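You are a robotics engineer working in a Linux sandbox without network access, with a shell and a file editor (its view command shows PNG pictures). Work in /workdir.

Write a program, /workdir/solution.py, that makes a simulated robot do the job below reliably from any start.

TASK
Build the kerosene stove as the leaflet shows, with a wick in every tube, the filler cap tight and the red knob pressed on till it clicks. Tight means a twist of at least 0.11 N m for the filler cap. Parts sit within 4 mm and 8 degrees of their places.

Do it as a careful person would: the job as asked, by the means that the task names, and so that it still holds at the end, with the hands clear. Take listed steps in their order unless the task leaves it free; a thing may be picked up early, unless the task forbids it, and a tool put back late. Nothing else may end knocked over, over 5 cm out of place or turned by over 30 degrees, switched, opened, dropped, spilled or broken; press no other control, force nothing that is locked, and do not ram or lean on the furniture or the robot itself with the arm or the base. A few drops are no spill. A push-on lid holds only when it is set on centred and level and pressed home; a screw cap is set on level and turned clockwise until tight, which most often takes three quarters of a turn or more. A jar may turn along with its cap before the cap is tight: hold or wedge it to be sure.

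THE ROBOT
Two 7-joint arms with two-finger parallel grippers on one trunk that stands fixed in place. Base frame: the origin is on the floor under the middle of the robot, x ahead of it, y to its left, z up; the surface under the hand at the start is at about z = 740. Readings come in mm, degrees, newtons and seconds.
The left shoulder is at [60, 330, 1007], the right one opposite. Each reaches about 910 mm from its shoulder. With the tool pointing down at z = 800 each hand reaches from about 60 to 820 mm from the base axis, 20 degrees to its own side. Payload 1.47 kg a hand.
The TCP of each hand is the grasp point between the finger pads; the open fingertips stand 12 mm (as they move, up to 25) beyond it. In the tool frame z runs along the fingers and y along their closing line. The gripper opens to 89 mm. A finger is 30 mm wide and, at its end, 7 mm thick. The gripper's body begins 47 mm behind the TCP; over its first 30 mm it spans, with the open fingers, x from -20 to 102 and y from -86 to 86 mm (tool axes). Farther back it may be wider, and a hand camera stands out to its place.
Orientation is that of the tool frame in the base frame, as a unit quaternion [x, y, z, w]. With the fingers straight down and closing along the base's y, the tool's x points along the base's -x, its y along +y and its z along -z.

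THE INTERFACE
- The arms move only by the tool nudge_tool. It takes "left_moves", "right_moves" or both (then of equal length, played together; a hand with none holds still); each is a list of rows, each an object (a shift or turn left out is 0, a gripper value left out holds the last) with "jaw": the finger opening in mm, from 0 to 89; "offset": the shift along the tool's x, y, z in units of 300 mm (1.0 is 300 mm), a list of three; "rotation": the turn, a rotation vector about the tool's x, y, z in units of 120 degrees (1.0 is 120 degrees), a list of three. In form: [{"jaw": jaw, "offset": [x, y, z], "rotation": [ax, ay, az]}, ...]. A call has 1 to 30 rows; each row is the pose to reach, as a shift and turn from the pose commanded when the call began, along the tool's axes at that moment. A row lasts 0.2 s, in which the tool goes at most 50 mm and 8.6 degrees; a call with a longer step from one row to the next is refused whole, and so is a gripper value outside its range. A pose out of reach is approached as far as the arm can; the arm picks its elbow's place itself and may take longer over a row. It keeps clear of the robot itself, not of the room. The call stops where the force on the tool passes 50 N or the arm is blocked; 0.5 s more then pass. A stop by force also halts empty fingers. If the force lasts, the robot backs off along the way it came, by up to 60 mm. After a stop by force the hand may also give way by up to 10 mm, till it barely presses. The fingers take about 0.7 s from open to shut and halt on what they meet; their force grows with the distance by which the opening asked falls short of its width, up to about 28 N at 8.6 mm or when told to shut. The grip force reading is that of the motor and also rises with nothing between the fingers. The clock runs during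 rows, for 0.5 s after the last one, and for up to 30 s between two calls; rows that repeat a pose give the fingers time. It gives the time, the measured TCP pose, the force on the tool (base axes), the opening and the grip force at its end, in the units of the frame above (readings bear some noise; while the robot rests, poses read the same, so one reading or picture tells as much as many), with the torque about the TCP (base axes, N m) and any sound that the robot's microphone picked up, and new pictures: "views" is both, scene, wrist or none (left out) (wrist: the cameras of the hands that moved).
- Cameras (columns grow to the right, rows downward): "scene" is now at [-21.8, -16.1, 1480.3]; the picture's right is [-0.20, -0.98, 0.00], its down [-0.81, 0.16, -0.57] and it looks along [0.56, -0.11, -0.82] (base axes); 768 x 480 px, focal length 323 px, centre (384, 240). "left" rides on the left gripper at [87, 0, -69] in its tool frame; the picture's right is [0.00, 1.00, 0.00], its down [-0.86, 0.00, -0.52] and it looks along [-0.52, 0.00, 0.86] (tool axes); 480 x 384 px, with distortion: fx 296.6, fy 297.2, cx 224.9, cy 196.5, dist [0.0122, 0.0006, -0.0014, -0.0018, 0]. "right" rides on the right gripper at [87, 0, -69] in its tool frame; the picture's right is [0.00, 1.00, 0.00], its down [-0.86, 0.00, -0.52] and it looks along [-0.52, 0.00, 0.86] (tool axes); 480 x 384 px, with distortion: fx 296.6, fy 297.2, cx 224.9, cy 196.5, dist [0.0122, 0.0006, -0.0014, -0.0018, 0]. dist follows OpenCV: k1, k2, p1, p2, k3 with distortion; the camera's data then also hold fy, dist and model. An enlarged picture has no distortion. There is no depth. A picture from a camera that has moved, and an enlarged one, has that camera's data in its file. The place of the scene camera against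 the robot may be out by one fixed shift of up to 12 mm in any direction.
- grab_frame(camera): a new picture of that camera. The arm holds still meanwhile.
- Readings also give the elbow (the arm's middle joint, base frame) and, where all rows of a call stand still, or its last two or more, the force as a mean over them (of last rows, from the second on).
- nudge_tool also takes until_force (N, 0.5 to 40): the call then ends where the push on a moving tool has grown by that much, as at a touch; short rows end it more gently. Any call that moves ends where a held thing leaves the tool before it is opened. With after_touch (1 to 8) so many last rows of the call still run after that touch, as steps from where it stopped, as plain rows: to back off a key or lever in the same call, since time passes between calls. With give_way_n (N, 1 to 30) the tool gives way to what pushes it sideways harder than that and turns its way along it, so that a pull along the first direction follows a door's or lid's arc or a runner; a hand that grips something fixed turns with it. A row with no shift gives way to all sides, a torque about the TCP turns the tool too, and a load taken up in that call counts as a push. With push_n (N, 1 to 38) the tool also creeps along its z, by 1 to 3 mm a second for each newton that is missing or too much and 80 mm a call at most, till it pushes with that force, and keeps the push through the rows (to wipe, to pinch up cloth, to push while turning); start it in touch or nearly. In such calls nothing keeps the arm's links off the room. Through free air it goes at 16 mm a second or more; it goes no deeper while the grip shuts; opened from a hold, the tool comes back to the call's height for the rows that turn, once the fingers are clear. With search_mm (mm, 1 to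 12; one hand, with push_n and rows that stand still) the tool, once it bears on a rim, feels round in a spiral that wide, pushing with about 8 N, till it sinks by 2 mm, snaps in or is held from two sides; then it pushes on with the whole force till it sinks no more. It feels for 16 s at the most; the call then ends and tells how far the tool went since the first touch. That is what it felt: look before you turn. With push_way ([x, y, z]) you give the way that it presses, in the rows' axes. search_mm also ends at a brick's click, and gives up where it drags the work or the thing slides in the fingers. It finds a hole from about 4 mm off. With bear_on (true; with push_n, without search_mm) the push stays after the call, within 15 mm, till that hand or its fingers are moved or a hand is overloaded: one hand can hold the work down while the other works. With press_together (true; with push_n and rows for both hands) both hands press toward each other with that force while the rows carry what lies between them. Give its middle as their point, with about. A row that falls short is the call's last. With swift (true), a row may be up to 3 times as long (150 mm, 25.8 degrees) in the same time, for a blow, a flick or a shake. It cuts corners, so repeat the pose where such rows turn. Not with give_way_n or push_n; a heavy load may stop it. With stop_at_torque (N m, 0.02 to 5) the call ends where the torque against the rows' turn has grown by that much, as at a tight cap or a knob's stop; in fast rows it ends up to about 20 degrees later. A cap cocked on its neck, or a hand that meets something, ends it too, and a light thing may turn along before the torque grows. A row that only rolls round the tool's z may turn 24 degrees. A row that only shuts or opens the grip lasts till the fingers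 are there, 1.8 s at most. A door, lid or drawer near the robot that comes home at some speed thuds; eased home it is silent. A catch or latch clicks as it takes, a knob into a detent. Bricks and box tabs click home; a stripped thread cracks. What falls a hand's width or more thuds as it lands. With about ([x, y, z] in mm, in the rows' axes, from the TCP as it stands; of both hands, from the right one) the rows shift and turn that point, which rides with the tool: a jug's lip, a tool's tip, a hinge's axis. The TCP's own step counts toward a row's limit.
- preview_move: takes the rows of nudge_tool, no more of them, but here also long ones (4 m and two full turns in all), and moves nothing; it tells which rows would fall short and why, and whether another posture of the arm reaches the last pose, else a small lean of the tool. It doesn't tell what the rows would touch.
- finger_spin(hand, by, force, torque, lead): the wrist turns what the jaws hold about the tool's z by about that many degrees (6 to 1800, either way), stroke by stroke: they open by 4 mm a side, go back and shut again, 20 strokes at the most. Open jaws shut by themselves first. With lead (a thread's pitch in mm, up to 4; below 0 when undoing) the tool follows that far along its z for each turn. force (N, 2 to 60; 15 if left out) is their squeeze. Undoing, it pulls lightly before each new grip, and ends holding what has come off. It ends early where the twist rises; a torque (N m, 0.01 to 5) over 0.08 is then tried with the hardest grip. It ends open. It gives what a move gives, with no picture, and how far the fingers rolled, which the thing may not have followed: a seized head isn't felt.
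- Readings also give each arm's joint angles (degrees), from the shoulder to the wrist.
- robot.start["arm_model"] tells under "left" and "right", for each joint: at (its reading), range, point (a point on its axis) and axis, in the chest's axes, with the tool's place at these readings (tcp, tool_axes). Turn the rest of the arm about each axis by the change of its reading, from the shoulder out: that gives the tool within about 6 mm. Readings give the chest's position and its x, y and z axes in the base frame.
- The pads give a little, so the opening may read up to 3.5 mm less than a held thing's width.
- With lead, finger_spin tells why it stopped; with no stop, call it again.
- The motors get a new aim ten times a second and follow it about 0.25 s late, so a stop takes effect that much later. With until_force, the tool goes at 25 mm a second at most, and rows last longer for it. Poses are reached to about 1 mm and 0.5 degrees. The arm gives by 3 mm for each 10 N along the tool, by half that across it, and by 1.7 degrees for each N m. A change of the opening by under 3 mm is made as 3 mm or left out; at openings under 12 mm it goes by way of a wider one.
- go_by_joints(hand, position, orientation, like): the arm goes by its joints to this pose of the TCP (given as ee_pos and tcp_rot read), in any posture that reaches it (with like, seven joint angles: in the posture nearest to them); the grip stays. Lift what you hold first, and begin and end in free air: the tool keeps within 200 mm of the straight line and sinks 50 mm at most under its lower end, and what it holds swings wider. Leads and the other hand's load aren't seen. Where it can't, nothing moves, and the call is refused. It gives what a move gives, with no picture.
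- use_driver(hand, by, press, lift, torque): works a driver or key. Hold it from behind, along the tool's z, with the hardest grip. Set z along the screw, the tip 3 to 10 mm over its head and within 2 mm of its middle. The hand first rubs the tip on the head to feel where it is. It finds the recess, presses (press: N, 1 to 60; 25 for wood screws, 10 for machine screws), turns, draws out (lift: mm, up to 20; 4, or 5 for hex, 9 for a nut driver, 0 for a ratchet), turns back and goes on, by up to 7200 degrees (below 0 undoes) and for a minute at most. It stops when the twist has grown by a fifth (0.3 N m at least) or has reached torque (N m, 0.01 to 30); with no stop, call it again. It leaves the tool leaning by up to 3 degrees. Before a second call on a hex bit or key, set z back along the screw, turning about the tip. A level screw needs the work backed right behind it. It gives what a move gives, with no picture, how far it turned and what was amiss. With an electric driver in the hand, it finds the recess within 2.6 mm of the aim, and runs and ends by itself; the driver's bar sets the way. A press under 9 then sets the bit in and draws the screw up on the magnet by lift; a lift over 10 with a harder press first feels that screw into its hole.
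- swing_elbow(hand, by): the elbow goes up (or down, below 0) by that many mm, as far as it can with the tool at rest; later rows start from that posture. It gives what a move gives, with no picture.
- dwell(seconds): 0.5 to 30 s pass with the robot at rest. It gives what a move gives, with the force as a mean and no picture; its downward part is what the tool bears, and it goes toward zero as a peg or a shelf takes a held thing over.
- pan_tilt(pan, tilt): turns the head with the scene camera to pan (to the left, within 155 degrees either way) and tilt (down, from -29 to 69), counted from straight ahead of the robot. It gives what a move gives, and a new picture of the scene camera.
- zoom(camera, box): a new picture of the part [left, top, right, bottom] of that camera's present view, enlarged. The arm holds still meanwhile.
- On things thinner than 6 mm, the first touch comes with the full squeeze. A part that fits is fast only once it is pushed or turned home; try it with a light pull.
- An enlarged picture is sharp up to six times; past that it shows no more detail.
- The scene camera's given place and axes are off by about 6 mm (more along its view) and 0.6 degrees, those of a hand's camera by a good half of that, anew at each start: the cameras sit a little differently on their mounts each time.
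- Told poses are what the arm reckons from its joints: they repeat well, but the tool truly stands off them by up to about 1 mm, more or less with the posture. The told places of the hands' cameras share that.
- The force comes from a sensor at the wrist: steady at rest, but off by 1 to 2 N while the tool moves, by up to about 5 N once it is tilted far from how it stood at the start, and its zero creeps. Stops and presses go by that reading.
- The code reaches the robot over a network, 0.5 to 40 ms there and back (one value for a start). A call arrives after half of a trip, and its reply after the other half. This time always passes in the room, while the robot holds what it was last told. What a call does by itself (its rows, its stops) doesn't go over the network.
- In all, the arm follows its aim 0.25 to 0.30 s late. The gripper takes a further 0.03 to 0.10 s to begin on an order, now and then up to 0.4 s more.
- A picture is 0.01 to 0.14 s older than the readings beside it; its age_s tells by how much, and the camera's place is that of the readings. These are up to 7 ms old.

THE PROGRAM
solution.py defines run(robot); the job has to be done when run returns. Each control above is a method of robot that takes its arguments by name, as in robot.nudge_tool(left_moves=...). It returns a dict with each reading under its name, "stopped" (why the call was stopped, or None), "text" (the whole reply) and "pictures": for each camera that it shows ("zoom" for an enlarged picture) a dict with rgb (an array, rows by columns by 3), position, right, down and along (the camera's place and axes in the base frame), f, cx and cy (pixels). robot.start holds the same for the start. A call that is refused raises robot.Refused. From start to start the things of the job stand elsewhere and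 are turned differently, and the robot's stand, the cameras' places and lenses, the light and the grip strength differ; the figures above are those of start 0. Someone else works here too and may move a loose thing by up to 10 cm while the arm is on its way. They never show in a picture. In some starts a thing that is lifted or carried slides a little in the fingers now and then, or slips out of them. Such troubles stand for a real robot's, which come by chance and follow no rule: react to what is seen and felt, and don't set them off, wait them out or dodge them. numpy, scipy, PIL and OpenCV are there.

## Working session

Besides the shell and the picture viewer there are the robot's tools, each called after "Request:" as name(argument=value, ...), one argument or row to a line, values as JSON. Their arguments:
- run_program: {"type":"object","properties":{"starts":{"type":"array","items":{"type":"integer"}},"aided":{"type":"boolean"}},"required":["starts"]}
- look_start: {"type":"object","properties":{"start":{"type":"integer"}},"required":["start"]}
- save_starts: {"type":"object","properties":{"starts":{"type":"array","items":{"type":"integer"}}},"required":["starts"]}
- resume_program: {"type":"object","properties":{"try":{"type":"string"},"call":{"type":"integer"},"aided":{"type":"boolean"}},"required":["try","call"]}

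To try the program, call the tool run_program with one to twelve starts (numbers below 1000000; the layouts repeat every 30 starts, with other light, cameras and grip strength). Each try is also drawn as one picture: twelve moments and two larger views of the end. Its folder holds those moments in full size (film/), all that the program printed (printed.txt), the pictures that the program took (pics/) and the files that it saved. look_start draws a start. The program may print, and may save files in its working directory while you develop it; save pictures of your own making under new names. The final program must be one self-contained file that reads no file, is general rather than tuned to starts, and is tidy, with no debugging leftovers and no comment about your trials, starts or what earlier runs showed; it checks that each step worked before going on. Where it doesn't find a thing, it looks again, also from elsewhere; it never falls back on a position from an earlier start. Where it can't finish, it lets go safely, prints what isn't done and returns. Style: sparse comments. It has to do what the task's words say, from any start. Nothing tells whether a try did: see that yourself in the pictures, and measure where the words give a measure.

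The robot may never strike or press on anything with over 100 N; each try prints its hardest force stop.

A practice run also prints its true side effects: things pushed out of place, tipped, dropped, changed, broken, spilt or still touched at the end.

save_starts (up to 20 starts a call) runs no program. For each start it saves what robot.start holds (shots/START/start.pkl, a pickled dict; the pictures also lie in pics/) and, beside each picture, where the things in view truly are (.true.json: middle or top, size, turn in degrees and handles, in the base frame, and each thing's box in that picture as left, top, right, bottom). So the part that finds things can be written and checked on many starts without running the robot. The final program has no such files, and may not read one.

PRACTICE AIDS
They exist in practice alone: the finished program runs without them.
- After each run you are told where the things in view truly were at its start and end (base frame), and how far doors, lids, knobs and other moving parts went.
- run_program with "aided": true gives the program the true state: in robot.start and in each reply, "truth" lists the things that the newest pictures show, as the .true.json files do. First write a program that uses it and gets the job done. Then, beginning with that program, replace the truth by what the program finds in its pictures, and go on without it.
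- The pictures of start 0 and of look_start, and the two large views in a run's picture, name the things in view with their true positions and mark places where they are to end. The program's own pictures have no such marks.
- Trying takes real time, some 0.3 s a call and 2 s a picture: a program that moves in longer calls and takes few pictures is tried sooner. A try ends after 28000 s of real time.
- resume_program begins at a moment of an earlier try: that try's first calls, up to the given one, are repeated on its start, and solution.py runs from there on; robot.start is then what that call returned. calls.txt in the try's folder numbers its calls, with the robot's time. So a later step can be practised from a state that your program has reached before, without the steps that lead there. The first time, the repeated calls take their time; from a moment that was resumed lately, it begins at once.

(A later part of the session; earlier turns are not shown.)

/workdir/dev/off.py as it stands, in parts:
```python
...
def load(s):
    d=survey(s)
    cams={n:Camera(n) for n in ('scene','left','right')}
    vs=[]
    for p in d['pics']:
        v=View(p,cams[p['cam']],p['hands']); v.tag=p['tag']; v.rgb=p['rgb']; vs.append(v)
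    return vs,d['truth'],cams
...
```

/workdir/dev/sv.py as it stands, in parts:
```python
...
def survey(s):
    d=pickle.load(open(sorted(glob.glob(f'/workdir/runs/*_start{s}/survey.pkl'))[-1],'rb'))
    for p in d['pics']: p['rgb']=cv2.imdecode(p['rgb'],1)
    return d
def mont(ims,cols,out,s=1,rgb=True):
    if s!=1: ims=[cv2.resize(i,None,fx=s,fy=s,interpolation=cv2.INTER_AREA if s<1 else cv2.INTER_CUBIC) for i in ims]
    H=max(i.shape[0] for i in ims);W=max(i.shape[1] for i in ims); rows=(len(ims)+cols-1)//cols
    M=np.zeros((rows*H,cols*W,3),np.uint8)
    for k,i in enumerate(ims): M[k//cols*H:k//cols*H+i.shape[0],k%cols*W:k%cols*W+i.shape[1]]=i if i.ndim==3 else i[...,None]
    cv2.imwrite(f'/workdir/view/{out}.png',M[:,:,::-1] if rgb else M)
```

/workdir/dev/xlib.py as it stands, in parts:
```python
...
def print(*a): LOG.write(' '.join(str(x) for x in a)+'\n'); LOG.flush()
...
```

```bash
cd /workdir; cat src/60_build.py; ls dev runs | head -100; cat dev/ed.py dev/lg.sh dev/fm.py dev/build.py
```

```text
# ---------------------------------------------------------------- assembling

TILTS = (0, 12, -12, 22, -22, 31, -31, 39, -39, 46, -46)
ANGLES = np.arange(0, 360, 10)
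LEAD = 4.0
TWIST = 0.18


def tight_cost(gap, slack):
    """How much a pose suffers from little room and little reach."""
    if gap < 1 or slack < 3:
        return np.inf
    return 0.6 * max(0, 7 - gap) ** 2 + 0.25 * max(0, 45 - slack)


def parting(grip):
    """The opening that lets go."""
    return max(12.0, grip.width + 7)


@dataclass
class Plan:
    cost: float
    arm: Arm
    part: Thing
    grip: Grip
    take: np.ndarray
    opening: float
    put: np.ndarray


class Builder:
    def __init__(self, robot):
        self.robot = robot
        self.bench = Bench(robot)

    # -- planning

    @staticmethod
    def approach(part, grip, take):
        """The tool just above a grasp."""
        return part.pose @ shift(z=part.kind.height - grip.level + 22) @ take

    def taking(self, arm, part, grip, take, obstacles):
        """Cost and opening of a grasp."""
        tool = part.pose @ take
        slack = min(arm.slack(tool), arm.slack(self.approach(part, grip, take)))
        options = [(np.inf, 0)]
        for spare, cost in ((16, 0), (9, 5)) if slack >= 3 else ():
            opening = max(grip.width + spare, 12)
            if hand_distance(take, opening, part.shape.cloud) > 1:
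                options.append((cost + tight_cost(obstacles.gap(arm, tool, opening), slack), opening))
        return min(options)

    def putting(self, arm, kind, grip, seat, tool, obstacles):
        """Cost of a tool pose at the seat, and how far above it the part has to be let go."""
        hover = shift(z=kind.hovers[0]) @ tool
        slack = min(arm.slack(tool), arm.slack(hover) + 10)
        options = [(np.inf, 0)]
        for rise in np.linspace(0, kind.guided - 2, 1 + int(kind.guided / 5)) if slack >= 13 else ():
            gap = obstacles.gap(arm, shift(z=rise) @ tool, parting(grip))
            options.append((0.3 * rise + tight_cost(gap, slack), rise))
            if gap > 7:
                break
        cost, rise = min(options)
        if cost < np.inf and kind.radius < 20:
            eye = (hover @ self.bench.cameras[arm.name].mount)[:3, 3]
            foot = carry(seat, [[0, 0, kind.hovers[0]]])
            cost += 12 * any(part.hides(foot, eye)[0] for part in self.bench.fitted)
        return cost, rise

    def plans(self, part, seat):
        """Ways to take a part to its seat, the best first."""
        kind, obstacles, plans = part.kind, self.bench.obstacles(part), []
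        for tilt, grip, arm in itertools.product(TILTS, kind.grips, self.bench.arms):
            base = grip.cost + 0.35 * abs(tilt) + 3 * (tilt < 0) + 0.02 * max(0, -arm.side * part.pose[1, 3] + 150)
            if sum(plan.cost < base for plan in plans) >= 2:
                continue
            for side in (1, -1) if grip.offset else (1,):
                takes = [turn(z=angle) @ grip.pose(tilt, side) for angle in ANGLES]
                starts, openings = np.transpose([self.taking(arm, part, grip, take, obstacles) for take in takes])
                if starts.min() == np.inf:
                    continue
                ends = np.array([self.putting(arm, kind, grip, seat, seat @ take, obstacles)[0] for take in takes])
                here, there = (np.array([arm.winding(pose @ take) for take in takes]) for pose in (part.pose, seat))
                costs = (base + (starts + 0.01 * np.abs(here - arm.winding(arm.aim)))[:, None] + ends
                         + 0.03 * np.abs(here[:, None] - there))
                if kind.period:
                    costs[(ANGLES[:, None] - ANGLES) % kind.period > 0] = np.inf
                i, j = np.unravel_index(costs.argmin(), costs.shape)
                if costs[i, j] < np.inf:
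                    plans.append(Plan(costs[i, j], arm, part, grip, takes[i], openings[i], seat @ takes[j]))
        return sorted(plans, key=lambda plan: plan.cost)

    def choose(self, kind, seat):
        parts = [part for part in self.bench.loose if part.kind is kind]
        if not parts:
            raise Trouble(f'no {kind.name} is to be seen')
        for part in sorted(parts, key=lambda part: norm(part.pose[:2, 3] - seat[:2, 3])):
            for plan in self.plans(part, seat)[:8]:
                log(f'plan {kind.name} cost {plan.cost:.1f} {plan.arm.name} lean {180 - lean(plan.take):.0f} wind {plan.arm.winding(part.pose @ plan.take):.0f} {plan.arm.winding(plan.put):.0f} open {plan.opening:.0f} level {plan.grip.level}')  #DEV
                self.bench.ready(plan.arm)
                if plan.arm.can_follow(self.approach(part, plan.grip, plan.take), part.pose @ plan.take,
                                       shift(z=kind.hovers[0]) @ plan.put, plan.put):
                    return plan
        raise Trouble(f'no hand can bring the {kind.name} to its place')

    # -- handling

    def fetch(self, kind, seat):
        """Picks a part up; gives the arm that holds it."""
        for _ in range(3):
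            plan = self.choose(kind, seat)
            arm, part, grip = plan.arm, plan.part, plan.grip
            self.bench.travel(arm, self.approach(part, grip, plan.take), plan.opening)
            self.bench.refit(part, arm)
            if self.taking(arm, part, grip, plan.take, self.bench.obstacles(part))[0] < np.inf:
                break
        else:
            raise Trouble(f'there is no room to take the {kind.name}')
        above = self.approach(part, grip, plan.take)
        arm.move(above, rest=0)
        touched = arm.feel(part.pose @ plan.take, 5)
        if touched and norm(arm.pose[:3, 3] - (part.pose @ plan.take)[:3, 3]) > 3:
            arm.move(above)
            raise Trouble(f'the fingers met something on the way to the {kind.name}')
        if abs(arm.jaws(0) - grip.width) > 2.5:
            arm.jaws(plan.opening)
            arm.move(above)
            raise Trouble(f'the fingers missed the {kind.name}')
        self.bench.loose.remove(part)
        arm.load, arm.grip, arm.hold = part, grip, inverse(plan.take)
        if part.holder:
            arm.move(part.pose @ shift(z=part.holder.shape.cloud[:, 2].max() + 22) @ plan.take, speed=15, rest=0)
        else:
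            arm.move(shift(z=45) @ arm.aim, speed=15, rest=0)
        part.holder = None
        return arm

    def measure_load(self, arm, seat):
        """Finds how the part lies in the fingers, in the same pictures as the tank."""
        part, pose = arm.load, arm.pose @ arm.hold
        kind, grip = part.kind, arm.grip
        point = (carry(pose, [0, 0, kind.height]) + seat[:3, 3]) / 2
        views = self.bench.sight(arm, point, max(65 + 0.7 * kind.radius, 15 + point[2] - seat[2, 3]))
        axes = shift(*carry(arm.pose, [0, 0, 17])) @ turn(z=heading(arm.pose))
        doubt = [3, 2, 2.5, 2.5, 2, 2.0 * (kind.period > 0)] if grip.offset else [2.5, 2, 2.5, 0.4, 1.5, 0]
        fit = Fit(kind.shape, pose, axes, doubt, views, self.bench.around(point, part)).search().refine()
        note_fit('held', fit, pose)  #DEV
        if fit.quality() < 0.3:
            raise Trouble(f'the {kind.name} is not as it was taken')
        arm.hold = inverse(arm.pose) @ fit.pose

    def line_up(self, arm, seat, hover):
        """Brings the held part over its seat, which is given in the tank's frame."""
        for _ in range(4):
            self.measure_load(arm, self.bench.tank.pose @ seat)
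            goal = shift(z=hover) @ self.bench.tank.pose @ seat @ inverse(arm.hold)
            miss = inverse(arm.pose @ arm.hold) @ goal @ arm.hold
            arm.move(goal, speed=10)
            if norm(miss[:3, 3]) < 3 and norm(turn_of(miss)) < 4:
                return
        raise Trouble(f'the {arm.load.name} does not line up')

    def deliver(self, arm, seat):
        """Sets the held part on its seat; gives that seat as the part is turned."""
        bench, kind, obstacles = self.bench, arm.load.kind, self.bench.obstacles()
        options = []
        for spin in range(0, 360, kind.period or 5):
            pose = bench.tank.pose @ seat @ turn(z=spin)
            tool = pose @ inverse(arm.hold)
            cost, rise = self.putting(arm, kind, arm.grip, pose, tool, obstacles)
            options.append((cost + 0.03 * abs(arm.winding(tool) - arm.winding(arm.aim)), rise, spin))
        cost, rise, spin = min(options)
        log(f'deliver cost {cost:.1f} rise {rise} spin {spin}')  #DEV
        if cost == np.inf:
            raise Trouble(f'the {kind.name} cannot be set down as it is held')
        seat = seat @ turn(z=spin)

        def tool(height):
            return shift(z=height) @ bench.tank.pose @ seat @ inverse(arm.hold)

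        bench.travel(arm, tool(kind.hovers[0]))
        arm.raise_elbow()
        self.line_up(arm, seat, kind.hovers[0])
        for _ in range(3):
            blocked = False
            for hover in kind.hovers[1:]:
                blocked = arm.feel(tool(hover), 5)
                if not blocked:
                    self.line_up(arm, seat, hover)
            stages = ((kind.entry + 4, 5), (max(kind.entry - 4, rise), 1.2), (rise - 1.0 * (not rise), 3))
            blocked = blocked or any(arm.feel(tool(height), speed) for height, speed in stages)
            height = arm.pose[2, 3] - tool(0)[2, 3]
            log(f'lowered to {height:.1f} blocked {blocked}')  #DEV
            if height < kind.guided:
                return seat
            arm.move(tool(kind.hovers[0]), speed=10)
            self.line_up(arm, seat, kind.hovers[0])
        raise Trouble(f'the {kind.name} does not go onto its seat')

    def let_go(self, arm):
        part, grip = arm.load, arm.grip
        part.pose = arm.pose @ arm.hold
        arm.load = None
        arm.jaws(parting(grip))
        arm.move(shift(z=part.kind.height - grip.level + 25) @ arm.aim, speed=15)
        return part

    def check_seated(self, arm, part, seat):
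        """Looks whether a part sits as it should, and notes how it does."""
        kind, pose = part.kind, self.bench.tank.pose @ seat
        middle = carry(pose, [0, 0, kind.height / 2])
        part.pose = pose
        views = self.bench.sight(arm, middle, 65 + 0.7 * kind.radius, part)
        pose = self.bench.tank.pose @ seat
        doubt = [1.2, 1.2, 5, 1.5, 1.5, 1.5 * (kind.period > 0)]
        fit = Fit(kind.shape, pose, pose, doubt, views, self.bench.around(middle, part)).search().refine()
        note_fit('seated', fit, pose)  #DEV
        if fit.quality() < 0.3 or norm(fit.change[:2]) > 4 or abs(fit.change[2]) > 5 or lean(fit.pose) > 6:
            raise Trouble(f'the {kind.name} does not sit in its place')
        part.seat = inverse(self.bench.tank.pose) @ fit.pose

    def press_knob(self, arm):
        start = arm.aim
        for depth in np.arange(2, 13, 2.0):
            arm.play([shift(z=-depth) @ start] * 2)
            if 'snap' in arm.reply['text']:
                break
            if arm.read('ft_force')[2] > 32:
                break
        arm.play([shift(z=0.5) @ arm.pose] * 2)

    def twist(self, arm, axis):
        """The torque that the hand feels about an upright axis."""
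        lever = (arm.pose[:3, 3] - axis) / 1000
        return (arm.read('ft_torque') + np.cross(lever, arm.read('ft_force')))[2]

    def screw_stroke(self, neck):
        """The arm, the first tool pose and the length of the best stroke at the cap."""
        obstacles, grip, best = self.bench.obstacles(), Grip(30, -4, 7), (0, None, None, 0)
        for tilt, arm in itertools.product(TILTS, self.bench.arms):
            tools = [neck @ turn(z=-angle) @ grip.pose(tilt, 1) for angle in np.arange(0, 520, 10)]
            free = [min(arm.slack(tool), arm.slack(shift(z=45) @ tool)) > 8
                    and obstacles.gap(arm, shift(z=-3) @ tool, grip.width + 10) > 2.5 for tool in tools[:36]] * 2
            for i in range(36):
                steps = min((free[i:] + [False]).index(False) - 1, 15)
                worth = (10 * steps * (1 - abs(tilt) / 120) * (1.2 if arm.load else 1)
                         - 0.02 * abs(arm.winding(tools[i]) - 180 - 5 * steps))
                if steps > 1 and worth > best[0]:
                    best = worth, arm, tools[i], 10 * steps
        if not best[1]:
            raise Trouble('no hand can turn the filler cap')
        return best[1:]

    def tighten(self, arm, start, length, axis):
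        """Turns the cap clockwise, stroke by stroke, until it bears the twist."""
        def at(angle, sink):
            return shift(*axis[:2], -sink) @ turn(z=-angle) @ shift(*-axis[:2]) @ start

        for _ in range(int(1500 / length) + 1):
            arm.move(start, jaw=40)
            zero = self.twist(arm, axis)
            if abs(arm.jaws(0) - 30.3) > 2.5:
                arm.jaws(40)
                raise Trouble('the fingers missed the filler cap')
            angle = 0
            while angle < length - 2:
                angles = np.linspace(angle, length, int((length - angle) / 7.5) + 2)[1:]
                stop = arm.play([at(a, 1.2 + LEAD * a / 360) for a in angles], stop_at_torque=0.09)
                angle = (heading(start) - heading(arm.pose) + 20) % 360 - 20
                sink = start[2, 3] - arm.pose[2, 3]
                for _ in range(8 if stop else 0):
                    angle += 1.5
                    arm.play([at(angle, sink)] * 3)
                    log(f'   twist {self.twist(arm, axis) - zero:.3f}')  #DEV
                    if self.twist(arm, axis) - zero > TWIST:
                        arm.jaws(40)
                        return
            arm.jaws(40)
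        raise Trouble('the filler cap does not get tight')

    def mount(self, kind, seat):
        bench = self.bench
        held = [arm for arm in bench.arms if arm.load]
        arm = held[0] if held else self.fetch(kind, bench.tank.pose @ seat)
        seat = self.deliver(arm, seat)
        if kind.name == 'red knob':
            self.press_knob(arm)
        if kind.name == 'filler cap':
            neck = bench.tank.pose @ seat
            turner, start, length = self.screw_stroke(neck)
            log('stroke', turner.name, 180 - lean(start), turner.winding(start), length)  #DEV
        part = self.let_go(arm)
        if kind.name == 'filler cap':
            arm = turner
            bench.ready(arm)
            bench.travel(arm, shift(z=45) @ start, 40)
            self.tighten(arm, start, length, neck[:3, 3])
            arm.move(shift(z=45) @ arm.aim, speed=15)
            seat = shift(z=-9) @ seat
        self.check_seated(arm, part, seat)
        bench.fitted.append(part)

    def seats(self, name):
        """Where the parts of a kind belong, in the tank's frame."""
        def fitted(name):
            return [part.seat for part in self.bench.fitted if part.name == name]

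        if name == 'flame spreader':
            return [shift(*carry(fitted('inner sleeve')[0], [0, 0, 85])[:2], 148)]
        if name == 'pot ring':
            tips = np.array([carry(seat, [0, 0, 130])[:2] for seat in fitted('leg')])
            middle = tips.mean(0)
            return [shift(*middle, 180) @ turn(z=np.angle((((tips - middle) @ [1, 1j]) ** 3).sum(), deg=True) / 3)]
        radius, angles, z = {
            'red knob': (RIM_CIRCLE, [0], 65), 'filler cap': (RIM_CIRCLE, [NECK_ANGLE], 71),
            'wick': (WICK_CIRCLE, TUBE_ANGLES, 71), 'inner sleeve': (0, [0], 71), 'outer sleeve': (0, [0], 63),
            'heat shield': (0, [0], 55), 'leg': (RIM_CIRCLE, SOCKET_ANGLES, 55)}[name]
        return [shift(*polar(radius, angle), z) for angle in angles]

    def build(self):
        bench = self.bench
        for arm in bench.arms:
            arm.move(arm.within_reach(shift(z=max(0, 1130 - arm.aim[2, 3])) @ arm.aim))
            arm.untwist()
        bench.survey(list(KINDS.values())[1:])
        for name in STEPS:
            seats = self.seats(name)
            for seat in sorted(seats, key=lambda seat: -(bench.tank.pose @ seat)[0, 3]):
                log(f'==== {name} t {self.robot_time():.0f} cpu {time.process_time():.0f}')  #DEV
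                for attempt in range(3):
                    try:
                        self.mount(KINDS[name], seat)
                        break
                    except Trouble as trouble:
                        log('TROUBLE', trouble)  #DEV
                        print(name, trouble)  #DEV
                        for arm in bench.arms:
                            if arm.load and abs(arm.width - arm.grip.width) > 3:
                                arm.load = None
                            arm.move(arm.within_reach(shift(z=50) @ arm.aim))
                        bench.survey([KINDS[name]])
                else:
                    raise Trouble('gave up')
        for arm in bench.arms:
            bench.park(arm)

    def robot_time(self):  #DEV
        return max(a.reply['time'] for a in self.bench.arms)  #DEV


STEPS = ('red knob', 'filler cap', 'wick', 'inner sleeve', 'flame spreader', 'outer sleeve', 'heat shield', 'leg',
         'pot ring')


def run(robot):
    try:
        Builder(robot).build()
    except Trouble as trouble:
        print(trouble)
dev:
build.py
cal30.pkl
cal31.pkl
cal32.pkl
cal33.pkl
cal34.pkl
cal35.pkl
cal36.pkl
cal37.pkl
cal38.pkl
cal39.pkl
cal40.pkl
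cal41.pkl
collect.py
ed.py
fm.py
lg.sh
m_f.py
m_parts.py
m_parts2.py
m_tank.py
meas.py
mm.py
mont.py
off.py
sv.py
t1.py
t2.py
t3.py
t4.py
t5.py
t6.py
t7.py
tank.pkl
xlib.py

runs:
002_start1
004_start1
005_start1
006_start1
007_start1
008_start1
009_start1
010_start14
010_start9
011_start30
011_start31
011_start32
011_start33
011_start34
011_start35
011_start36
011_start37
011_start38
011_start39
011_start40
011_start41
012_start60
013_start61
013_start62
013_start63
013_start64
013_start66
013_start69
013_start74
013_start76
def sub(p,a,b,n=1):
    p='/workdir/src/'+p; t=open(p).read()
    assert t.count(a)>=1,('missing',p,a[:60])
    assert n==0 or t.count(a)==n,('count',t.count(a),a[:60])
    open(p,'w').write(t.replace(a,b))
def between(p,a,b,new):
    p='/workdir/src/'+p; t=open(p).read()
    i=t.index(a); j=t.index(b,i+1) if b else len(t)
    open(p,'w').write(t[:i]+new+t[j:])
#!/bin/bash
d=${1:-$(ls -d runs/* | tail -1)}; sed 's/  */ /g; s/, /,/g; s/stopped in row [0-9]* ([a-z]* hand): the force on the tool changed[^"]*/TOUCH/' $d/log.txt | cut -c1-230
import sys,cv2,numpy as np,glob,os
# usage: fm.py cols scale run fitnumbers...   (or run:number)
cols,s,run=int(sys.argv[1]),float(sys.argv[2]),sys.argv[3]
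ims=[]
for n in sys.argv[4:]:
    r=run
    if ':' in n: r,n=n.split(':')
    d=sorted(glob.glob(f'/workdir/runs/{r}*')+glob.glob(f'/workdir/runs/*_start{r}'))[-1]
    f=glob.glob(f'{d}/fit{int(n):03d}_*.jpg')[0]
    im=cv2.resize(cv2.imread(f),None,fx=s,fy=s,interpolation=cv2.INTER_AREA)
    cv2.putText(im,r+' '+os.path.basename(f)[:-4],(3,12),0,.45,(0,255,255),1); ims.append(im)
H=max(i.shape[0] for i in ims);W=max(i.shape[1] for i in ims)
M=np.zeros(((len(ims)+cols-1)//cols*H,cols*W,3),np.uint8)
for k,i in enumerate(ims): M[k//cols*H:k//cols*H+i.shape[0],k%cols*W:k%cols*W+i.shape[1]]=i
cv2.imwrite('/workdir/view/a.png',M)
import sys,glob,re
# usage: build.py [final] | build.py files...
a=sys.argv[1:]
final=a[:1]==['final']
files=sorted(glob.glob('/workdir/src/[0-9]*.py')) if not a or final else a
t=''.join(open(f).read() for f in files)
if final:
    t='\n'.join(l for l in t.split('\n') if not l.rstrip().endswith('#DEV'))
    t=re.sub(r'\n{4,}','\n\n\n',t).rstrip()+'\n'
open('/workdir/solution.py','w').write(t)
compile(t,'solution.py','exec'); print(len(t.split('\n')),'lines')
```

```bash
cd /workdir; ls; ls shots | tr '\n' ' '; echo; ls runs/013_start66 | grep -v '^fit' ; ls shots/9 shots/9/pics; python3 - <<'E'
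import json,glob
f=sorted(glob.glob('shots/9/pics/*scene*true.json')+glob.glob('shots/9/*scene*true.json'))[0]
t=json.load(open(f))
print(json.dumps(t)[:2500])
E
free -m; nproc
```

```text
dev
pics
runs
shots
solution.py
src
start0
view
0 1 10 11 12 13 14 15 16 17 18 19 2 20 21 22 23 24 25 26 27 28 29 3 4 5 6 7 8 9 
calls.txt
film
film.png
log.txt
pics
printed.txt
solution.py
shots/9:
pics
start.pkl

shots/9/pics:
000_left.json
000_left.png
000_left.true.json
000_right.json
000_right.png
000_right.true.json
000_scene.json
000_scene.png
000_scene.true.json
{"time_s": 0.0, "things": [{"name": "stove tank", "centre": [723.0, 12.0, 790.0], "size": [224.0, 224.0, 101.0], "yaw": -90.0, "tilt": 0, "foot_top_z": [740.0, 841.0], "box": [331, 176, 414, 255]}, {"name": "wick", "centre": [552.0, 411.0, 776.0], "size": [10.0, 10.0, 54.0], "yaw": -93.0, "tilt": 0, "foot_top_z": [749.0, 803.0], "box": [200, 260, 210, 273]}, {"name": "wick", "centre": [550.0, 371.0, 776.0], "size": [10.0, 10.0, 54.0], "yaw": -93.0, "tilt": 0, "foot_top_z": [749.0, 803.0], "box": [217, 261, 227, 273]}, {"name": "wick", "centre": [547.0, 331.0, 776.0], "size": [10.0, 10.0, 54.0], "yaw": -93.0, "tilt": 0, "foot_top_z": [749.0, 803.0], "box": [234, 261, 243, 274]}, {"name": "wick", "centre": [545.0, 291.0, 776.0], "size": [10.0, 10.0, 54.0], "yaw": -93.0, "tilt": 0, "foot_top_z": [749.0, 803.0], "box": [251, 262, 259, 274]}, {"name": "wick", "centre": [542.0, 251.0, 776.0], "size": [10.0, 10.0, 54.0], "yaw": -93.0, "tilt": 0, "foot_top_z": [749.0, 803.0], "box": [268, 262, 276, 275]}, {"name": "wick", "centre": [594.0, 408.0, 776.0], "size": [10.0, 10.0, 54.0], "yaw": -93.0, "tilt": 0, "foot_top_z": [749.0, 803.0], "box": [207, 247, 216, 259]}, {"name": "wick", "centre": [592.0, 369.0, 776.0], "size": [10.0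, 10.0, 54.0], "yaw": -93.0, "tilt": 0, "foot_top_z": [749.0, 803.0], "box": [223, 247, 232, 260]}, {"name": "wick", "centre": [589.0, 329.0, 776.0], "size": [10.0, 10.0, 54.0], "yaw": -93.0, "tilt": 0, "foot_top_z": [749.0, 803.0], "box": [239, 248, 248, 260]}, {"name": "wick", "centre": [587.0, 289.0, 776.0], "size": [10.0, 10.0, 54.0], "yaw": -93.0, "tilt": 0, "foot_top_z": [749.0, 803.0], "box": [256, 248, 264, 260]}, {"name": "wick", "centre": [584.0, 249.0, 776.0], "size": [10.0, 10.0, 54.0], "yaw": -93.0, "tilt": 0, "foot_top_z": [749.0, 803.0], "box": [272, 248, 280, 261]}, {"name": "inner sleeve", "centre": [855.0, -164.0, 788.0], "size": [63.0, 63.0, 85.0], "yaw": -53.0, "tilt": 13, "foot_top_z": [738.0, 839.0], "box": [421, 161, 434, 196]}, {"name": "outer sleeve", "centre": [563.0, -367.0, 799.0], "size": [116.0, 116.0, 100.0], "yaw": -161.0, "tilt": 0, "foot_top_z": [749.0, 849.0], "box": [501, 220, 563, 284]}, {"name": "heat shield", "centre": [756.0, -390.0, 806.0], "size": [147.0, 147.0, 115.0], "yaw": 25.0, "tilt": 0, "foot_top_z": [749.0, 864.0], "box": [491, 162, 555, 229]}, {"name": "flame spreader", "centre": [712.0, -214.0, 762.0], "size": [70.0, 70.0, 27.0], "yaw": 147.0, "tilt": 0, "foot_top_z": [749.0, 776.0], "box":
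               total        used        free      shared  buff/cache   available
Mem:            3987         391        3423          13         421        3595
Swap:              0           0           0
2
```

```bash
cd /workdir; cat runs/013_start66/printed.txt | head -50; cat dev/off.py dev/sv.py dev/t5.py dev/t6.py dev/collect.py
```

```text
import sys,glob,time; sys.path.insert(0,'/workdir/dev')
from sv import *
OFFLINE=True
for f in sorted(glob.glob('/workdir/src/[0-9]*.py')): exec(compile(open(f).read(),f,'exec'))
def load(s):
    d=survey(s)
    cams={n:Camera(n) for n in ('scene','left','right')}
    vs=[]
    for p in d['pics']:
        v=View(p,cams[p['cam']],p['hands']); v.tag=p['tag']; v.rgb=p['rgb']; vs.append(v)
    return vs,d['truth'],cams
def draw(fit,v,z=2,pad=20,size=None):
    o=Outline(v,fit.shape,fit.pose,fit.axes,fit.others,3,fit.slips.get(v,np.zeros(2)))
    if not o.count: return np.zeros((10,10,3),np.uint8)
    lo=np.maximum(o.pixels.min(0)-pad,0).astype(int); hi=np.minimum(o.pixels.max(0)+pad,v.size).astype(int)
    if size: z=size/max(hi-lo)
    im=cv2.resize((v.image[lo[1]:hi[1],lo[0]:hi[0]]**1.5*255).astype(np.uint8),None,fx=z,fy=z,interpolation=cv2.INTER_CUBIC)
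    for q in o.pixels: cv2.circle(im,tuple(np.round((q-lo+.5)*z-.5).astype(int).tolist()),1 if z>2.5 else 0,(255,0,255),-1)
    return im

def calibrated(s):
    vs,tr,cams=load(s); t=[t for t in tr if t['name']=='stove tank'][0]
    T=shift(t['centre'][0],t['centre'][1],740)@turn(z=t['yaw']-90)
    try:
        for c,e in zip(cams.values(),pickle.load(open(f'/workdir/dev/cal{s}.pkl','rb'))): c.error=e
    except FileNotFoundError:
        f=Fit(TANK,T,T@shift(z=80),[6,6,0,0,0,1],[v for v in vs if v.tag=='tankz']).refine((8,6,4,3,2,1.5),True); T2=f.pose
        g=Fit(TANK,T2,T2@shift(z=80),[15,15,0,0,0,1],vs[1:5]).search(8)
        cams['scene'].error=inverse(vs[0].told)@T2@inverse(g.pose)@vs[0].told
        g=Fit(TANK,T2,T2@shift(z=80),[0]*6,vs[1:5]).refine((4,3,2,1.5,1.5),True); e=cams['scene'].error
        print(s,f.change[[0,1,5]],round(f.quality(),2),round(g.quality(),2),e[:3,3],turn_of(e))
        pickle.dump([c.error for c in cams.values()],open(f'/workdir/dev/cal{s}.pkl','wb'))
    return vs,tr,cams,T
import pickle,cv2,glob,numpy as np
def survey(s):
    d=pickle.load(open(sorted(glob.glob(f'/workdir/runs/*_start{s}/survey.pkl'))[-1],'rb'))
    for p in d['pics']: p['rgb']=cv2.imdecode(p['rgb'],1)
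    return d
def mont(ims,cols,out,s=1,rgb=True):
    if s!=1: ims=[cv2.resize(i,None,fx=s,fy=s,interpolation=cv2.INTER_AREA if s<1 else cv2.INTER_CUBIC) for i in ims]
    H=max(i.shape[0] for i in ims);W=max(i.shape[1] for i in ims); rows=(len(ims)+cols-1)//cols
    M=np.zeros((rows*H,cols*W,3),np.uint8)
    for k,i in enumerate(ims): M[k//cols*H:k//cols*H+i.shape[0],k%cols*W:k%cols*W+i.shape[1]]=i if i.ndim==3 else i[...,None]
    cv2.imwrite(f'/workdir/view/{out}.png',M[:,:,::-1] if rgb else M)
exec(open('/workdir/dev/off.py').read())
ims=[]
NM={'leg':'stove leg'}
for s in map(int,sys.argv[1:]):
    vs,tr,cams,T=calibrated(s)
    vs=[v for v in vs[1:] if v.tag!='tankz']
    for c in cams.values(): balance(c,vs,T[:3,3])
    area=Area((T[0,3]-300,T[1,3]-620),(T[0,3]+380,T[1,3]+620))
    things=[Thing('tank',TANK,T,KINDS['tank'])]; print('---',s); t0=time.time()
    for k in list(KINDS.values())[1:]:
        f=detect(k,k.count,vs,area,things); things+=f
        E=[]
        for t in f:
            c=[(np.array(q['centre']),q['tilt']) for q in tr if q['name']==NM.get(k.name,k.name)]
            if c:
                c=min(c,key=lambda c:norm(c[0]-t.middle))
                if k.name!='leg' or norm(c[0]-t.middle)<30: E.append(t.middle-c[0]); tl=c[1]
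            else: tl=None
            if k.count==1 or t is f[-1]:
                F=Fit(k.shape,t.pose,t.pose,[1]*6,[]); ims.append(draw(F,nearest_views(vs,t.middle,1)[0],size=200))
        if len(f)!=k.count: print('MISSING')
        elif k.count==1: print('      ',E[0] if E else f[0].pose[:3,3],'lean %.1f'%lean(f[0].pose),tl)
        else: print('      ',np.abs(E).max(0))
    print(time.time()-t0)
mont(ims,9,'a')
exec(open('/workdir/dev/off.py').read())
ims=[]
for s in range(30,42):
    vs,tr,cams=load(s); t=[t for t in tr if t['name']=='stove tank'][0]
    t0=time.time(); balance(cams['scene'],vs[:1],[520,0])
    f=detect(KINDS['tank'],1,vs[1:5],Area((250,-450),(950,450),3),[])[0]
    t1=time.time(); L=find_leaflet(vs[:5],f.pose[:3,3])
    print(s,f.pose[:3,3]-t['centre'],round(wrap(heading(f.pose)-t['yaw']+90),1),L and L.pose[:2,3]-f.pose[:2,3],round(t1-t0,1),round(time.time()-t1,1))
    vs,tr,cams,T=calibrated(s); vs=[v for v in vs[1:] if v.tag!='tankz']
    for c in cams.values(): balance(c,vs,T[:3,3])
    area=Area((T[0,3]-300,T[1,3]-620),(T[0,3]+380,T[1,3]+620),4)
    ims.append((area.paint(vs,WOOD,BOARD)[::-1,::-1]*255).astype(np.uint8))
mont(ims,4,'a')

MOUNT = shift(87, 0, -69) @ turn(y=-31.1) @ turn(z=90)
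def look_pose(P, dist, yaw, tilt, off):
    R = tool_down(yaw, tilt)
    ray = (R @ turn(y=-off))[:3, 2]
    return shift(*(np.array(P) - dist * ray - carry(R, MOUNT[:3, 3]))) @ R
def run(robot):
    arms = [Arm(robot, n) for n in ('left', 'right')]
    truth = {}; pics = []
    def keep(r, tag, arm=None):
        for t in r.get('truth', []): truth[t['name'], tuple(t['centre'])] = t
        if 'zoom' in r['pictures']:
            p = dict(r['pictures']['zoom']); p['tag'] = tag; p['cam'] = arm.name if arm else 'scene'
            p['hands'] = [(a.pose, a.width) for a in arms]; pics.append(p)
    keep(robot.start, '')
    T = [np.array(k[1]) for k in truth if k[0] == 'stove tank'][0]
    for a in arms:
        a.park = shift(330, 370 * a.side, 1150) @ tool_down(-90 * a.side)
        try:
            a.reply = robot.go_by_joints(hand=a.name, position=a.park[:3, 3].tolist(), orientation=Rotation.from_matrix(a.park[:3, :3]).as_quat().tolist(), like=[-8, -30, 0, 115, 0, 95, 85])
        except robot.Refused as e: log('refused', e)
        a.aim = a.pose; a.say('park')
    for box in ([0, 0, 768, 480], [84, 80, 384, 268], [384, 80, 684, 268], [84, 232, 384, 420], [384, 232, 684, 420]):
        keep(robot.zoom(camera='scene', box=box), 'scene')
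    for a in arms:
        def shot(tag, P=None, rad=0):
            box = [0, 0, 480, 384]
            if P is not None:
                q = carry(inverse(a.pose @ MOUNT), P); u, v = 225 + 297 * q[0] / q[2], 196 + 297 * q[1] / q[2]; r = 297 * rad / q[2]
                box = [int(max(0, u - 1.25 * r)), int(max(0, v - r)), int(min(480, u + 1.25 * r)), int(min(384, v + r))]
            keep(robot.zoom(camera=a.name, box=box), tag, a)
        shot('park')
        def visit(P, dist, want, tag, zmin):
            best = []
            for w in range(25, 340, 10):
                for tilt in (-10, 0, 10, 20, 30, 40):
                    for off in (10, 18, 26, 34):
                        p = look_pose(P, dist, a.bearing(P) + w * a.side, tilt, off)
                        if a.slack(p) > 10 and p[2, 3] > zmin: best.append((abs(w - want) + abs(tilt) * .7 + abs(off - 26) * .5, w, tilt, off, p))
            if not best: log('none', tag); return
            b = min(best, key=lambda b: b[0]); log(tag, b[:4])
            try: a.move(b[4])
            except Trouble as e: log('TROUBLE', e)
            shot(tag)
            if tag == 'tank': shot('tankz', P, 125)
        B = [T[0], T[1] + 300 * a.side, 760]
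        visit(B, 450, 230, 'board', 1040)
        for w in (290, 180, 70): visit([T[0], T[1], 810], 370, w, 'tank', 1040)
        visit(B, 450, 80, 'board', 1040)
        try: a.move(a.park); a.raise_elbow()
        except Trouble as e: log('TROUBLE', e)
    for p in pics: p['rgb'] = cv2.imencode('.png', p['rgb'])[1]
    pickle.dump({'pics': pics, 'truth': list(truth.values())}, open('survey.pkl', 'wb'))
```

```bash
cd /workdir; python3 - <<'E'
import json,glob,collections
for s in range(30):
    seen={}
    for f in glob.glob(f'shots/{s}/pics/*true.json'):
        for t in json.load(open(f))['things']:
            seen[t['name'],tuple(t['centre'])]=t
    cnt=collections.Counter(k[0] for k in seen)
    out=[f"{t['name']}:{t['tilt']}@{[int(c) for c in t['centre']]}" for t in seen.values() if t['tilt']>1]
    miss=[n for n in ('red knob','filler cap','inner sleeve','flame spreader','pot ring') if not cnt[n]]
    print(s,out,'MISS' if miss else '',miss or '')
print(cnt)
E
tail -c 1500 runs/013_start66/calls.txt
```

```text
0 ['outer sleeve:6@[325, -488, 796]', 'heat shield:7@[594, -417, 806]'] MISS ['red knob', 'filler cap', 'pot ring']
1 ['outer sleeve:7@[298, -350, 797]'] MISS ['red knob', 'filler cap', 'pot ring']
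2 ['heat shield:5@[627, -355, 804]'] MISS ['red knob', 'filler cap', 'pot ring']
3 ['inner sleeve:12@[608, -214, 788]', 'heat shield:5@[555, -401, 804]'] MISS ['red knob', 'filler cap', 'pot ring']
4 ['outer sleeve:7@[421, -488, 797]'] MISS ['red knob', 'filler cap', 'pot ring']
5 ['outer sleeve:7@[402, -456, 797]', 'heat shield:7@[656, -431, 806]'] MISS ['red knob', 'filler cap', 'pot ring']
6 [] MISS ['red knob', 'filler cap', 'pot ring']
7 [] MISS ['red knob', 'filler cap', 'pot ring']
8 ['inner sleeve:15@[667, -133, 789]', 'outer sleeve:7@[359, -364, 797]', 'heat shield:5@[668, -312, 804]'] MISS ['red knob', 'filler cap', 'pot ring']
9 ['inner sleeve:13@[855, -164, 788]'] MISS ['red knob', 'filler cap', 'pot ring']
10 ['heat shield:6@[532, -486, 805]'] MISS ['red knob', 'filler cap', 'pot ring']
11 ['heat shield:5@[726, -309, 804]'] MISS ['red knob', 'filler cap', 'pot ring']
12 ['heat shield:6@[767, -341, 804]'] MISS ['red knob', 'filler cap', 'pot ring']
13 ['heat shield:5@[616, -411, 804]'] MISS ['red knob', 'filler cap', 'pot ring']
14 [] MISS ['red knob', 'filler cap', 'pot ring']
15 ['inner sleeve:17@[562, -150, 790]', 'heat shield:5@[506, -365, 804]'] MISS ['red knob', 'filler cap', 'pot ring']
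16 ['heat shield:7@[715, -474, 806]'] MISS ['red knob', 'filler cap', 'pot ring']
17 ['inner sleeve:11@[739, -132, 788]'] MISS ['red knob', 'filler cap', 'pot ring']
18 [] MISS ['red knob', 'filler cap', 'pot ring']
19 ['outer sleeve:7@[441, -447, 797]'] MISS ['red knob', 'filler cap', 'pot ring']
20 ['heat shield:6@[499, -357, 805]'] MISS ['red knob', 'filler cap']
21 [] MISS ['red knob', 'filler cap', 'pot ring']
22 ['outer sleeve:8@[433, -386, 798]', 'heat shield:6@[654, -351, 805]'] MISS ['red knob', 'filler cap', 'pot ring']
23 ['heat shield:5@[554, -312, 804]'] MISS ['red knob', 'filler cap', 'pot ring']
24 ['outer sleeve:7@[357, -523, 796]', 'heat shield:5@[671, -460, 804]'] MISS ['red knob', 'filler cap', 'pot ring']
25 ['inner sleeve:15@[598, -162, 789]', 'heat shield:6@[550, -395, 805]'] MISS ['red knob', 'filler cap', 'pot ring']
26 ['outer sleeve:6@[290, -487, 796]', 'heat shield:5@[540, -502, 804]'] MISS ['red knob', 'filler cap', 'pot ring']
27 ['outer sleeve:9@[354, -348, 798]', 'heat shield:5@[616, -343, 803]'] MISS ['red knob', 'filler cap', 'pot ring']
28 ['heat shield:6@[486, -501, 804]'] MISS ['red knob', 'filler cap', 'pot ring']
29 ['outer sleeve:8@[344, -443, 797]', 'heat shield:6@[649, -417, 804]'] MISS ['red knob', 'filler cap', 'pot ring']
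Counter({'wick': 10, 'stove tank': 1, 'inner sleeve': 1, 'outer sleeve': 1, 'heat shield': 1, 'flame spreader': 1, 'stove leg': 1})
dge_tool
446 913.7 s nudge_tool
447 914.0 s zoom
448 914.3 s zoom
449 917.1 s preview_move
450 922.6 s nudge_tool
451 922.9 s zoom
452 923.3 s zoom
453 925.0 s nudge_tool
454 928.7 s nudge_tool
455 930.4 s nudge_tool
456 932.5 s nudge_tool
457 936.6 s nudge_tool
458 937.0 s zoom
459 937.4 s zoom
460 939.8 s nudge_tool
461 941.7 s nudge_tool
462 944.4 s nudge_tool
463 947.4 s nudge_tool
464 949.0 s nudge_tool
465 951.5 s nudge_tool
466 951.8 s zoom
467 952.2 s zoom
468 955.4 s preview_move
469 955.7 s preview_move
470 956.0 s preview_move
471 959.5 s nudge_tool
472 959.8 s zoom
473 960.2 s zoom
474 962.0 s nudge_tool
475 965.4 s nudge_tool
476 967.6 s nudge_tool
477 969.7 s nudge_tool
478 973.6 s nudge_tool
479 973.8 s zoom
480 974.3 s zoom
481 977.3 s nudge_tool
482 979.2 s nudge_tool
483 982.0 s nudge_tool
484 984.5 s nudge_tool
485 986.1 s nudge_tool
486 988.8 s nudge_tool
487 989.1 s zoom
488 989.5 s zoom
489 1002.4 s nudge_tool
490 1002.7 s preview_move
491 1007.5 s nudge_tool
492 1009.2 s nudge_tool
493 1009.4 s zoom
494 1009.8 s zoom
495 1012.3 s nudge_tool
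496 1015.4 s nudge_tool
497 1017.3 s nudge_tool
498 1019.2 s nudge_tool
499 1024.6 s nudge_tool
500 1024.9 s zoom
501 1025.2 s zoom
502 1028.1 s nudge_tool
503 1029.8 s nudge_tool
504 1030.0 s zoom
505 1030.6 s zoom
506 1033.3 s nudge_tool
507 1035.4 s nudge_tool
508 1038.1 s nudge_tool
509 1040.1 s nudge_tool
510 1041.7 s nudge_tool
511 1044.2 s nudge_tool
512 1044.4 s zoom
513 1044.8 s zoom
514 1050.8 s nudge_tool
```

View /workdir/runs/013_start66/film.png

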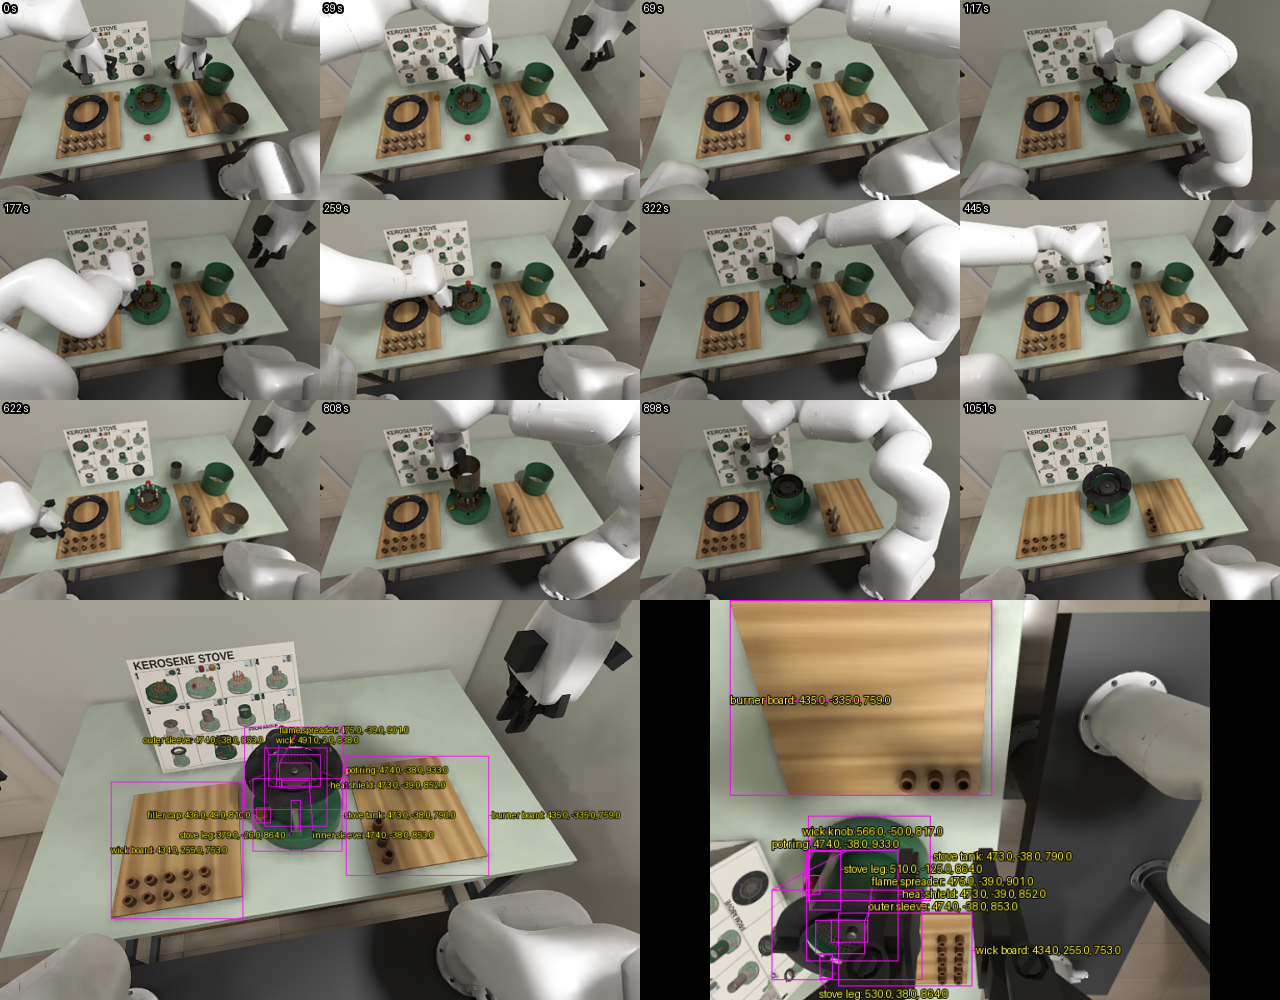

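```bash
cd /workdir; python3 - <<'E'
import json,glob,cv2,numpy as np,pickle,sys
sys.path.insert(0,'dev')
from sv import *
for s in range(30,42):
    d=pickle.load(open(sorted(glob.glob(f'/workdir/runs/*_start{s}/survey.pkl'))[-1],'rb'))
    print(s,[(t['name'][:9],[int(c) for c in t['centre']],t['tilt']) for t in d['truth'] if t['name'] in('wick knob','filler cap','pot ring','flame spreader')])
ims=[]
for s in range(30):
    best=None
    for c in ('scene','left','right'):
        im=cv2.imread(f'shots/{s}/pics/000_{c}.png').astype(float)
        red=(im[...,2]>1.9*im[...,1]+10)&(im[...,2]>1.9*im[...,0]+10)
        n,lab,st,cen=cv2.connectedComponentsWithStats(red.astype(np.uint8))
        for i in range(1,n):
            if best is None or st[i,4]>best[0]: best=(st[i,4],im,cen[i],c)
    if best is None: ims.append(np.zeros((120,120,3),np.uint8)); continue
    a,im,c,cam=best; r=int(max(10,1.4*a**.5))
    cr=cv2.resize(cv2.getRectSubPix(im.astype(np.uint8),(2*r,2*r),tuple(c)),(120,120),interpolation=cv2.INTER_CUBIC)
    cv2.putText(cr,f'{s} {cam}',(2,12),0,.45,(0,255,255),1); ims.append(cr)
mont(ims,10,'a',rgb=False)
E
```

```text
30 [('flame spr', [481, -259, 762], 0)]
31 [('flame spr', [463, -140, 762], 0)]
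32 [('flame spr', [526, -144, 762], 0)]
33 [('flame spr', [450, -228, 762], 0)]
34 [('flame spr', [563, -240, 762], 0)]
35 [('flame spr', [563, -240, 762], 0)]
36 [('flame spr', [463, -240, 762], 0)]
37 [('flame spr', [463, -140, 762], 0)]
38 [('flame spr', [517, -142, 762], 0)]
39 [('flame spr', [712, -214, 762], 0)]
40 [('flame spr', [463, -240, 762], 0)]
41 [('flame spr', [612, -134, 762], 0)]
```

View /workdir/view/a.png

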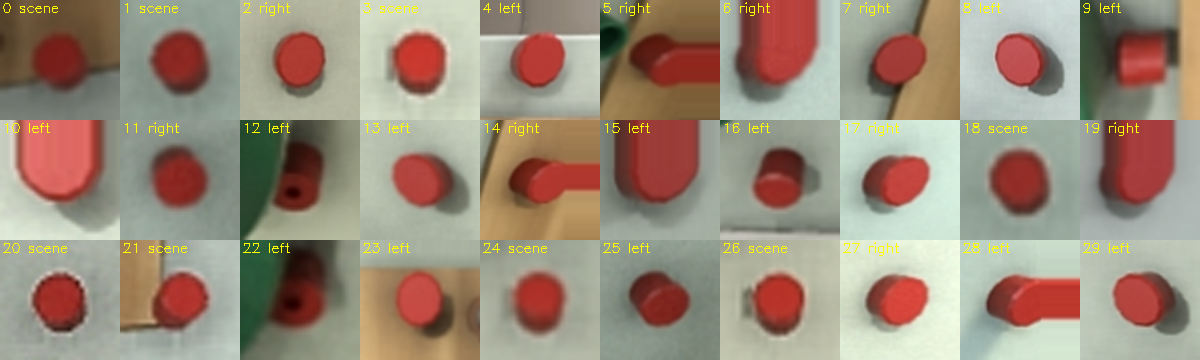

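```bash
cd /workdir; bash dev/lg.sh runs/013_start61 | grep -v '^ play' | head -30; ls runs/013_start61/pics | head -60 | tr '\n' ' '; cat runs/013_start61/pics/$(ls runs/013_start61/pics | grep json | tail -1); cat dev/mm.py; df -h /workdir | tail -1; du -sh runs/013_start66; python3 -c "
import cv2,glob
for f in sorted(glob.glob('runs/013_start61/pics/*.png')): print(f[-14:],cv2.imread(f).shape,end='; ')"
```

```text
 untwist t 6.8 l [329.9,369.9,1150.0] y-90 l0 F [-0.7,-0.4,0.1] Tz 0.0 w 88.8 q [-9,-36,0,118,0,97,81] 
 untwist t 13.4 r [329.9,-370.2,1150.1] y90 l0 F [0.0,-0.1,0.2] Tz 0.01 w 88.8 q [-10,-36,1,118,0,97,80] 
tank [(0.82,0.74)]
leaflet [(array([660.8 ,267.06]),1,0.77),(array([660.96,267.11]),1,0.78),(array([661.02,267.17]),1,0.78)]
 travel left at 1150 back 0 to [ 554.93 444.21 1096.42]
 travel left at 1096 back 0 to [ 504.95 132.39 1074.51]
 travel left at 1075 back 0 to [ 543.66 14.5 1074.51]
 settle [ 0.71 -1.44 0.41] [ 0.33 -0.11 -0.36]
 travel left at 1075 back 0 to [ 419.63 18.44 1074.51]
 travel left at 1096 back 0 to [ 462.92 250.92 1096.42]
 travel left at 1150 back 0 to [ 330. 370. 1150.]
 settle [0.9 1.4 1.6] [-0.24 -0.41 0.32]
 travel right at 1150 back 0 to [ 576.42 -300.11 1095.02]
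 travel right at 1095 back 0 to [ 518.78 -7.1 1073.11]
 settle [-1.26 0.67 1.91] [-0.39 0.24 -0.07]
 travel right at 1092 back 0 to [ 501.52 81.02 1092.45]
 travel right at 1092 back 0 to [ 412.58 88.23 1073.11]
 travel right at 1095 back 0 to [ 432.14 -141.45 1095.02]
 travel right at 1150 back 0 to [ 330. -370. 1150.]
 settle [ 0.8 -1.2 1.2] [ 0.08 -0.24 -0.16]
000_left.json 000_left.png 000_right.json 000_right.png 000_scene.json 000_scene.png 007_zoom.json 007_zoom.png 008_zoom.json 008_zoom.png 009_zoom.json 009_zoom.png 010_zoom.json 010_zoom.png 011_zoom.json 011_zoom.png 012_zoom.json 012_zoom.png 013_zoom.json 013_zoom.png 014_zoom.json 014_zoom.png 017_zoom.json 017_zoom.png 020_zoom.json 020_zoom.png 021_zoom.json 021_zoom.png 025_zoom.json 025_zoom.png 026_zoom.json 026_zoom.png 028_zoom.json 028_zoom.png 029_zoom.json 029_zoom.png 032_zoom.json 032_zoom.png 037_zoom.json 037_zoom.png 040_zoom.json 040_zoom.png 043_zoom.json 043_zoom.png 044_zoom.json 044_zoom.png 047_zoom.json 047_zoom.png 048_zoom.json 048_zoom.png 051_zoom.json 051_zoom.png 052_zoom.json 052_zoom.png 054_zoom.json 054_zoom.png {"position": [393.6, -64.5, 1165.2], "right": [0.8908, 0.4545, 0.003], "down": [0.388, -0.7639, 0.5158], "along": [0.2368, -0.4582, -0.8567], "f": 298.7, "cx": 224.1, "cy": 195.8, "age_s": 0.04}import sys,cv2,numpy as np,glob,os
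# usage: mm.py out cols run names...
out,cols,run=sys.argv[1],int(sys.argv[2]),sys.argv[3]
ims=[]
for n in sys.argv[4:]:
    f=n if os.path.exists(n) else sorted(glob.glob(f'{run}/pics/{n}*.png')+glob.glob(f'{run}/{n}*.png'))[0]
    im=cv2.imread(f)
    g=float(os.environ.get('G',1)); im=(255*(im/255.)**(1/g)).astype(np.uint8)
    s=float(os.environ.get('S',1))
    if s!=1: im=cv2.resize(im,None,fx=s,fy=s,interpolation=cv2.INTER_AREA if s<1 else cv2.INTER_CUBIC)
    cv2.putText(im,os.path.basename(f)[:-4],(3,12),0,.4,(0,0,255),1); ims.append(im)
H=max(i.shape[0] for i in ims);W=max(i.shape[1] for i in ims)
rows=(len(ims)+cols-1)//cols
M=np.zeros((rows*H,cols*W,3),np.uint8)
for k,i in enumerate(ims): M[k//cols*H:k//cols*H+i.shape[0],k%cols*W:k%cols*W+i.shape[1]]=i
cv2.imwrite(f'view/{out}.png',M)
/dev/vda        252G  2.3G   79G   3% /
70M	runs/013_start66
s/000_left.png (384, 480, 3); /000_right.png (384, 480, 3); /000_scene.png (480, 768, 3); s/007_zoom.png (480, 768, 3); s/008_zoom.png (480, 768, 3); s/009_zoom.png (480, 768, 3); s/010_zoom.png (480, 768, 3); s/011_zoom.png (480, 768, 3); s/012_zoom.png (480, 768, 3); s/013_zoom.png (480, 768, 3); s/014_zoom.png (384, 480, 3); s/017_zoom.png (384, 480, 3); s/020_zoom.png (384, 480, 3); s/021_zoom.png (384, 480, 3); s/025_zoom.png (384, 480, 3); s/026_zoom.png (384, 480, 3); s/028_zoom.png (384, 480, 3); s/029_zoom.png (384, 480, 3); s/032_zoom.png (384, 480, 3); s/037_zoom.png (384, 480, 3); s/040_zoom.png (384, 480, 3); s/043_zoom.png (384, 480, 3); s/044_zoom.png (384, 480, 3); s/047_zoom.png (384, 480, 3); s/048_zoom.png (384, 480, 3); s/051_zoom.png (384, 480, 3); s/052_zoom.png (384, 480, 3); s/054_zoom.png (384, 480, 3); 
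```

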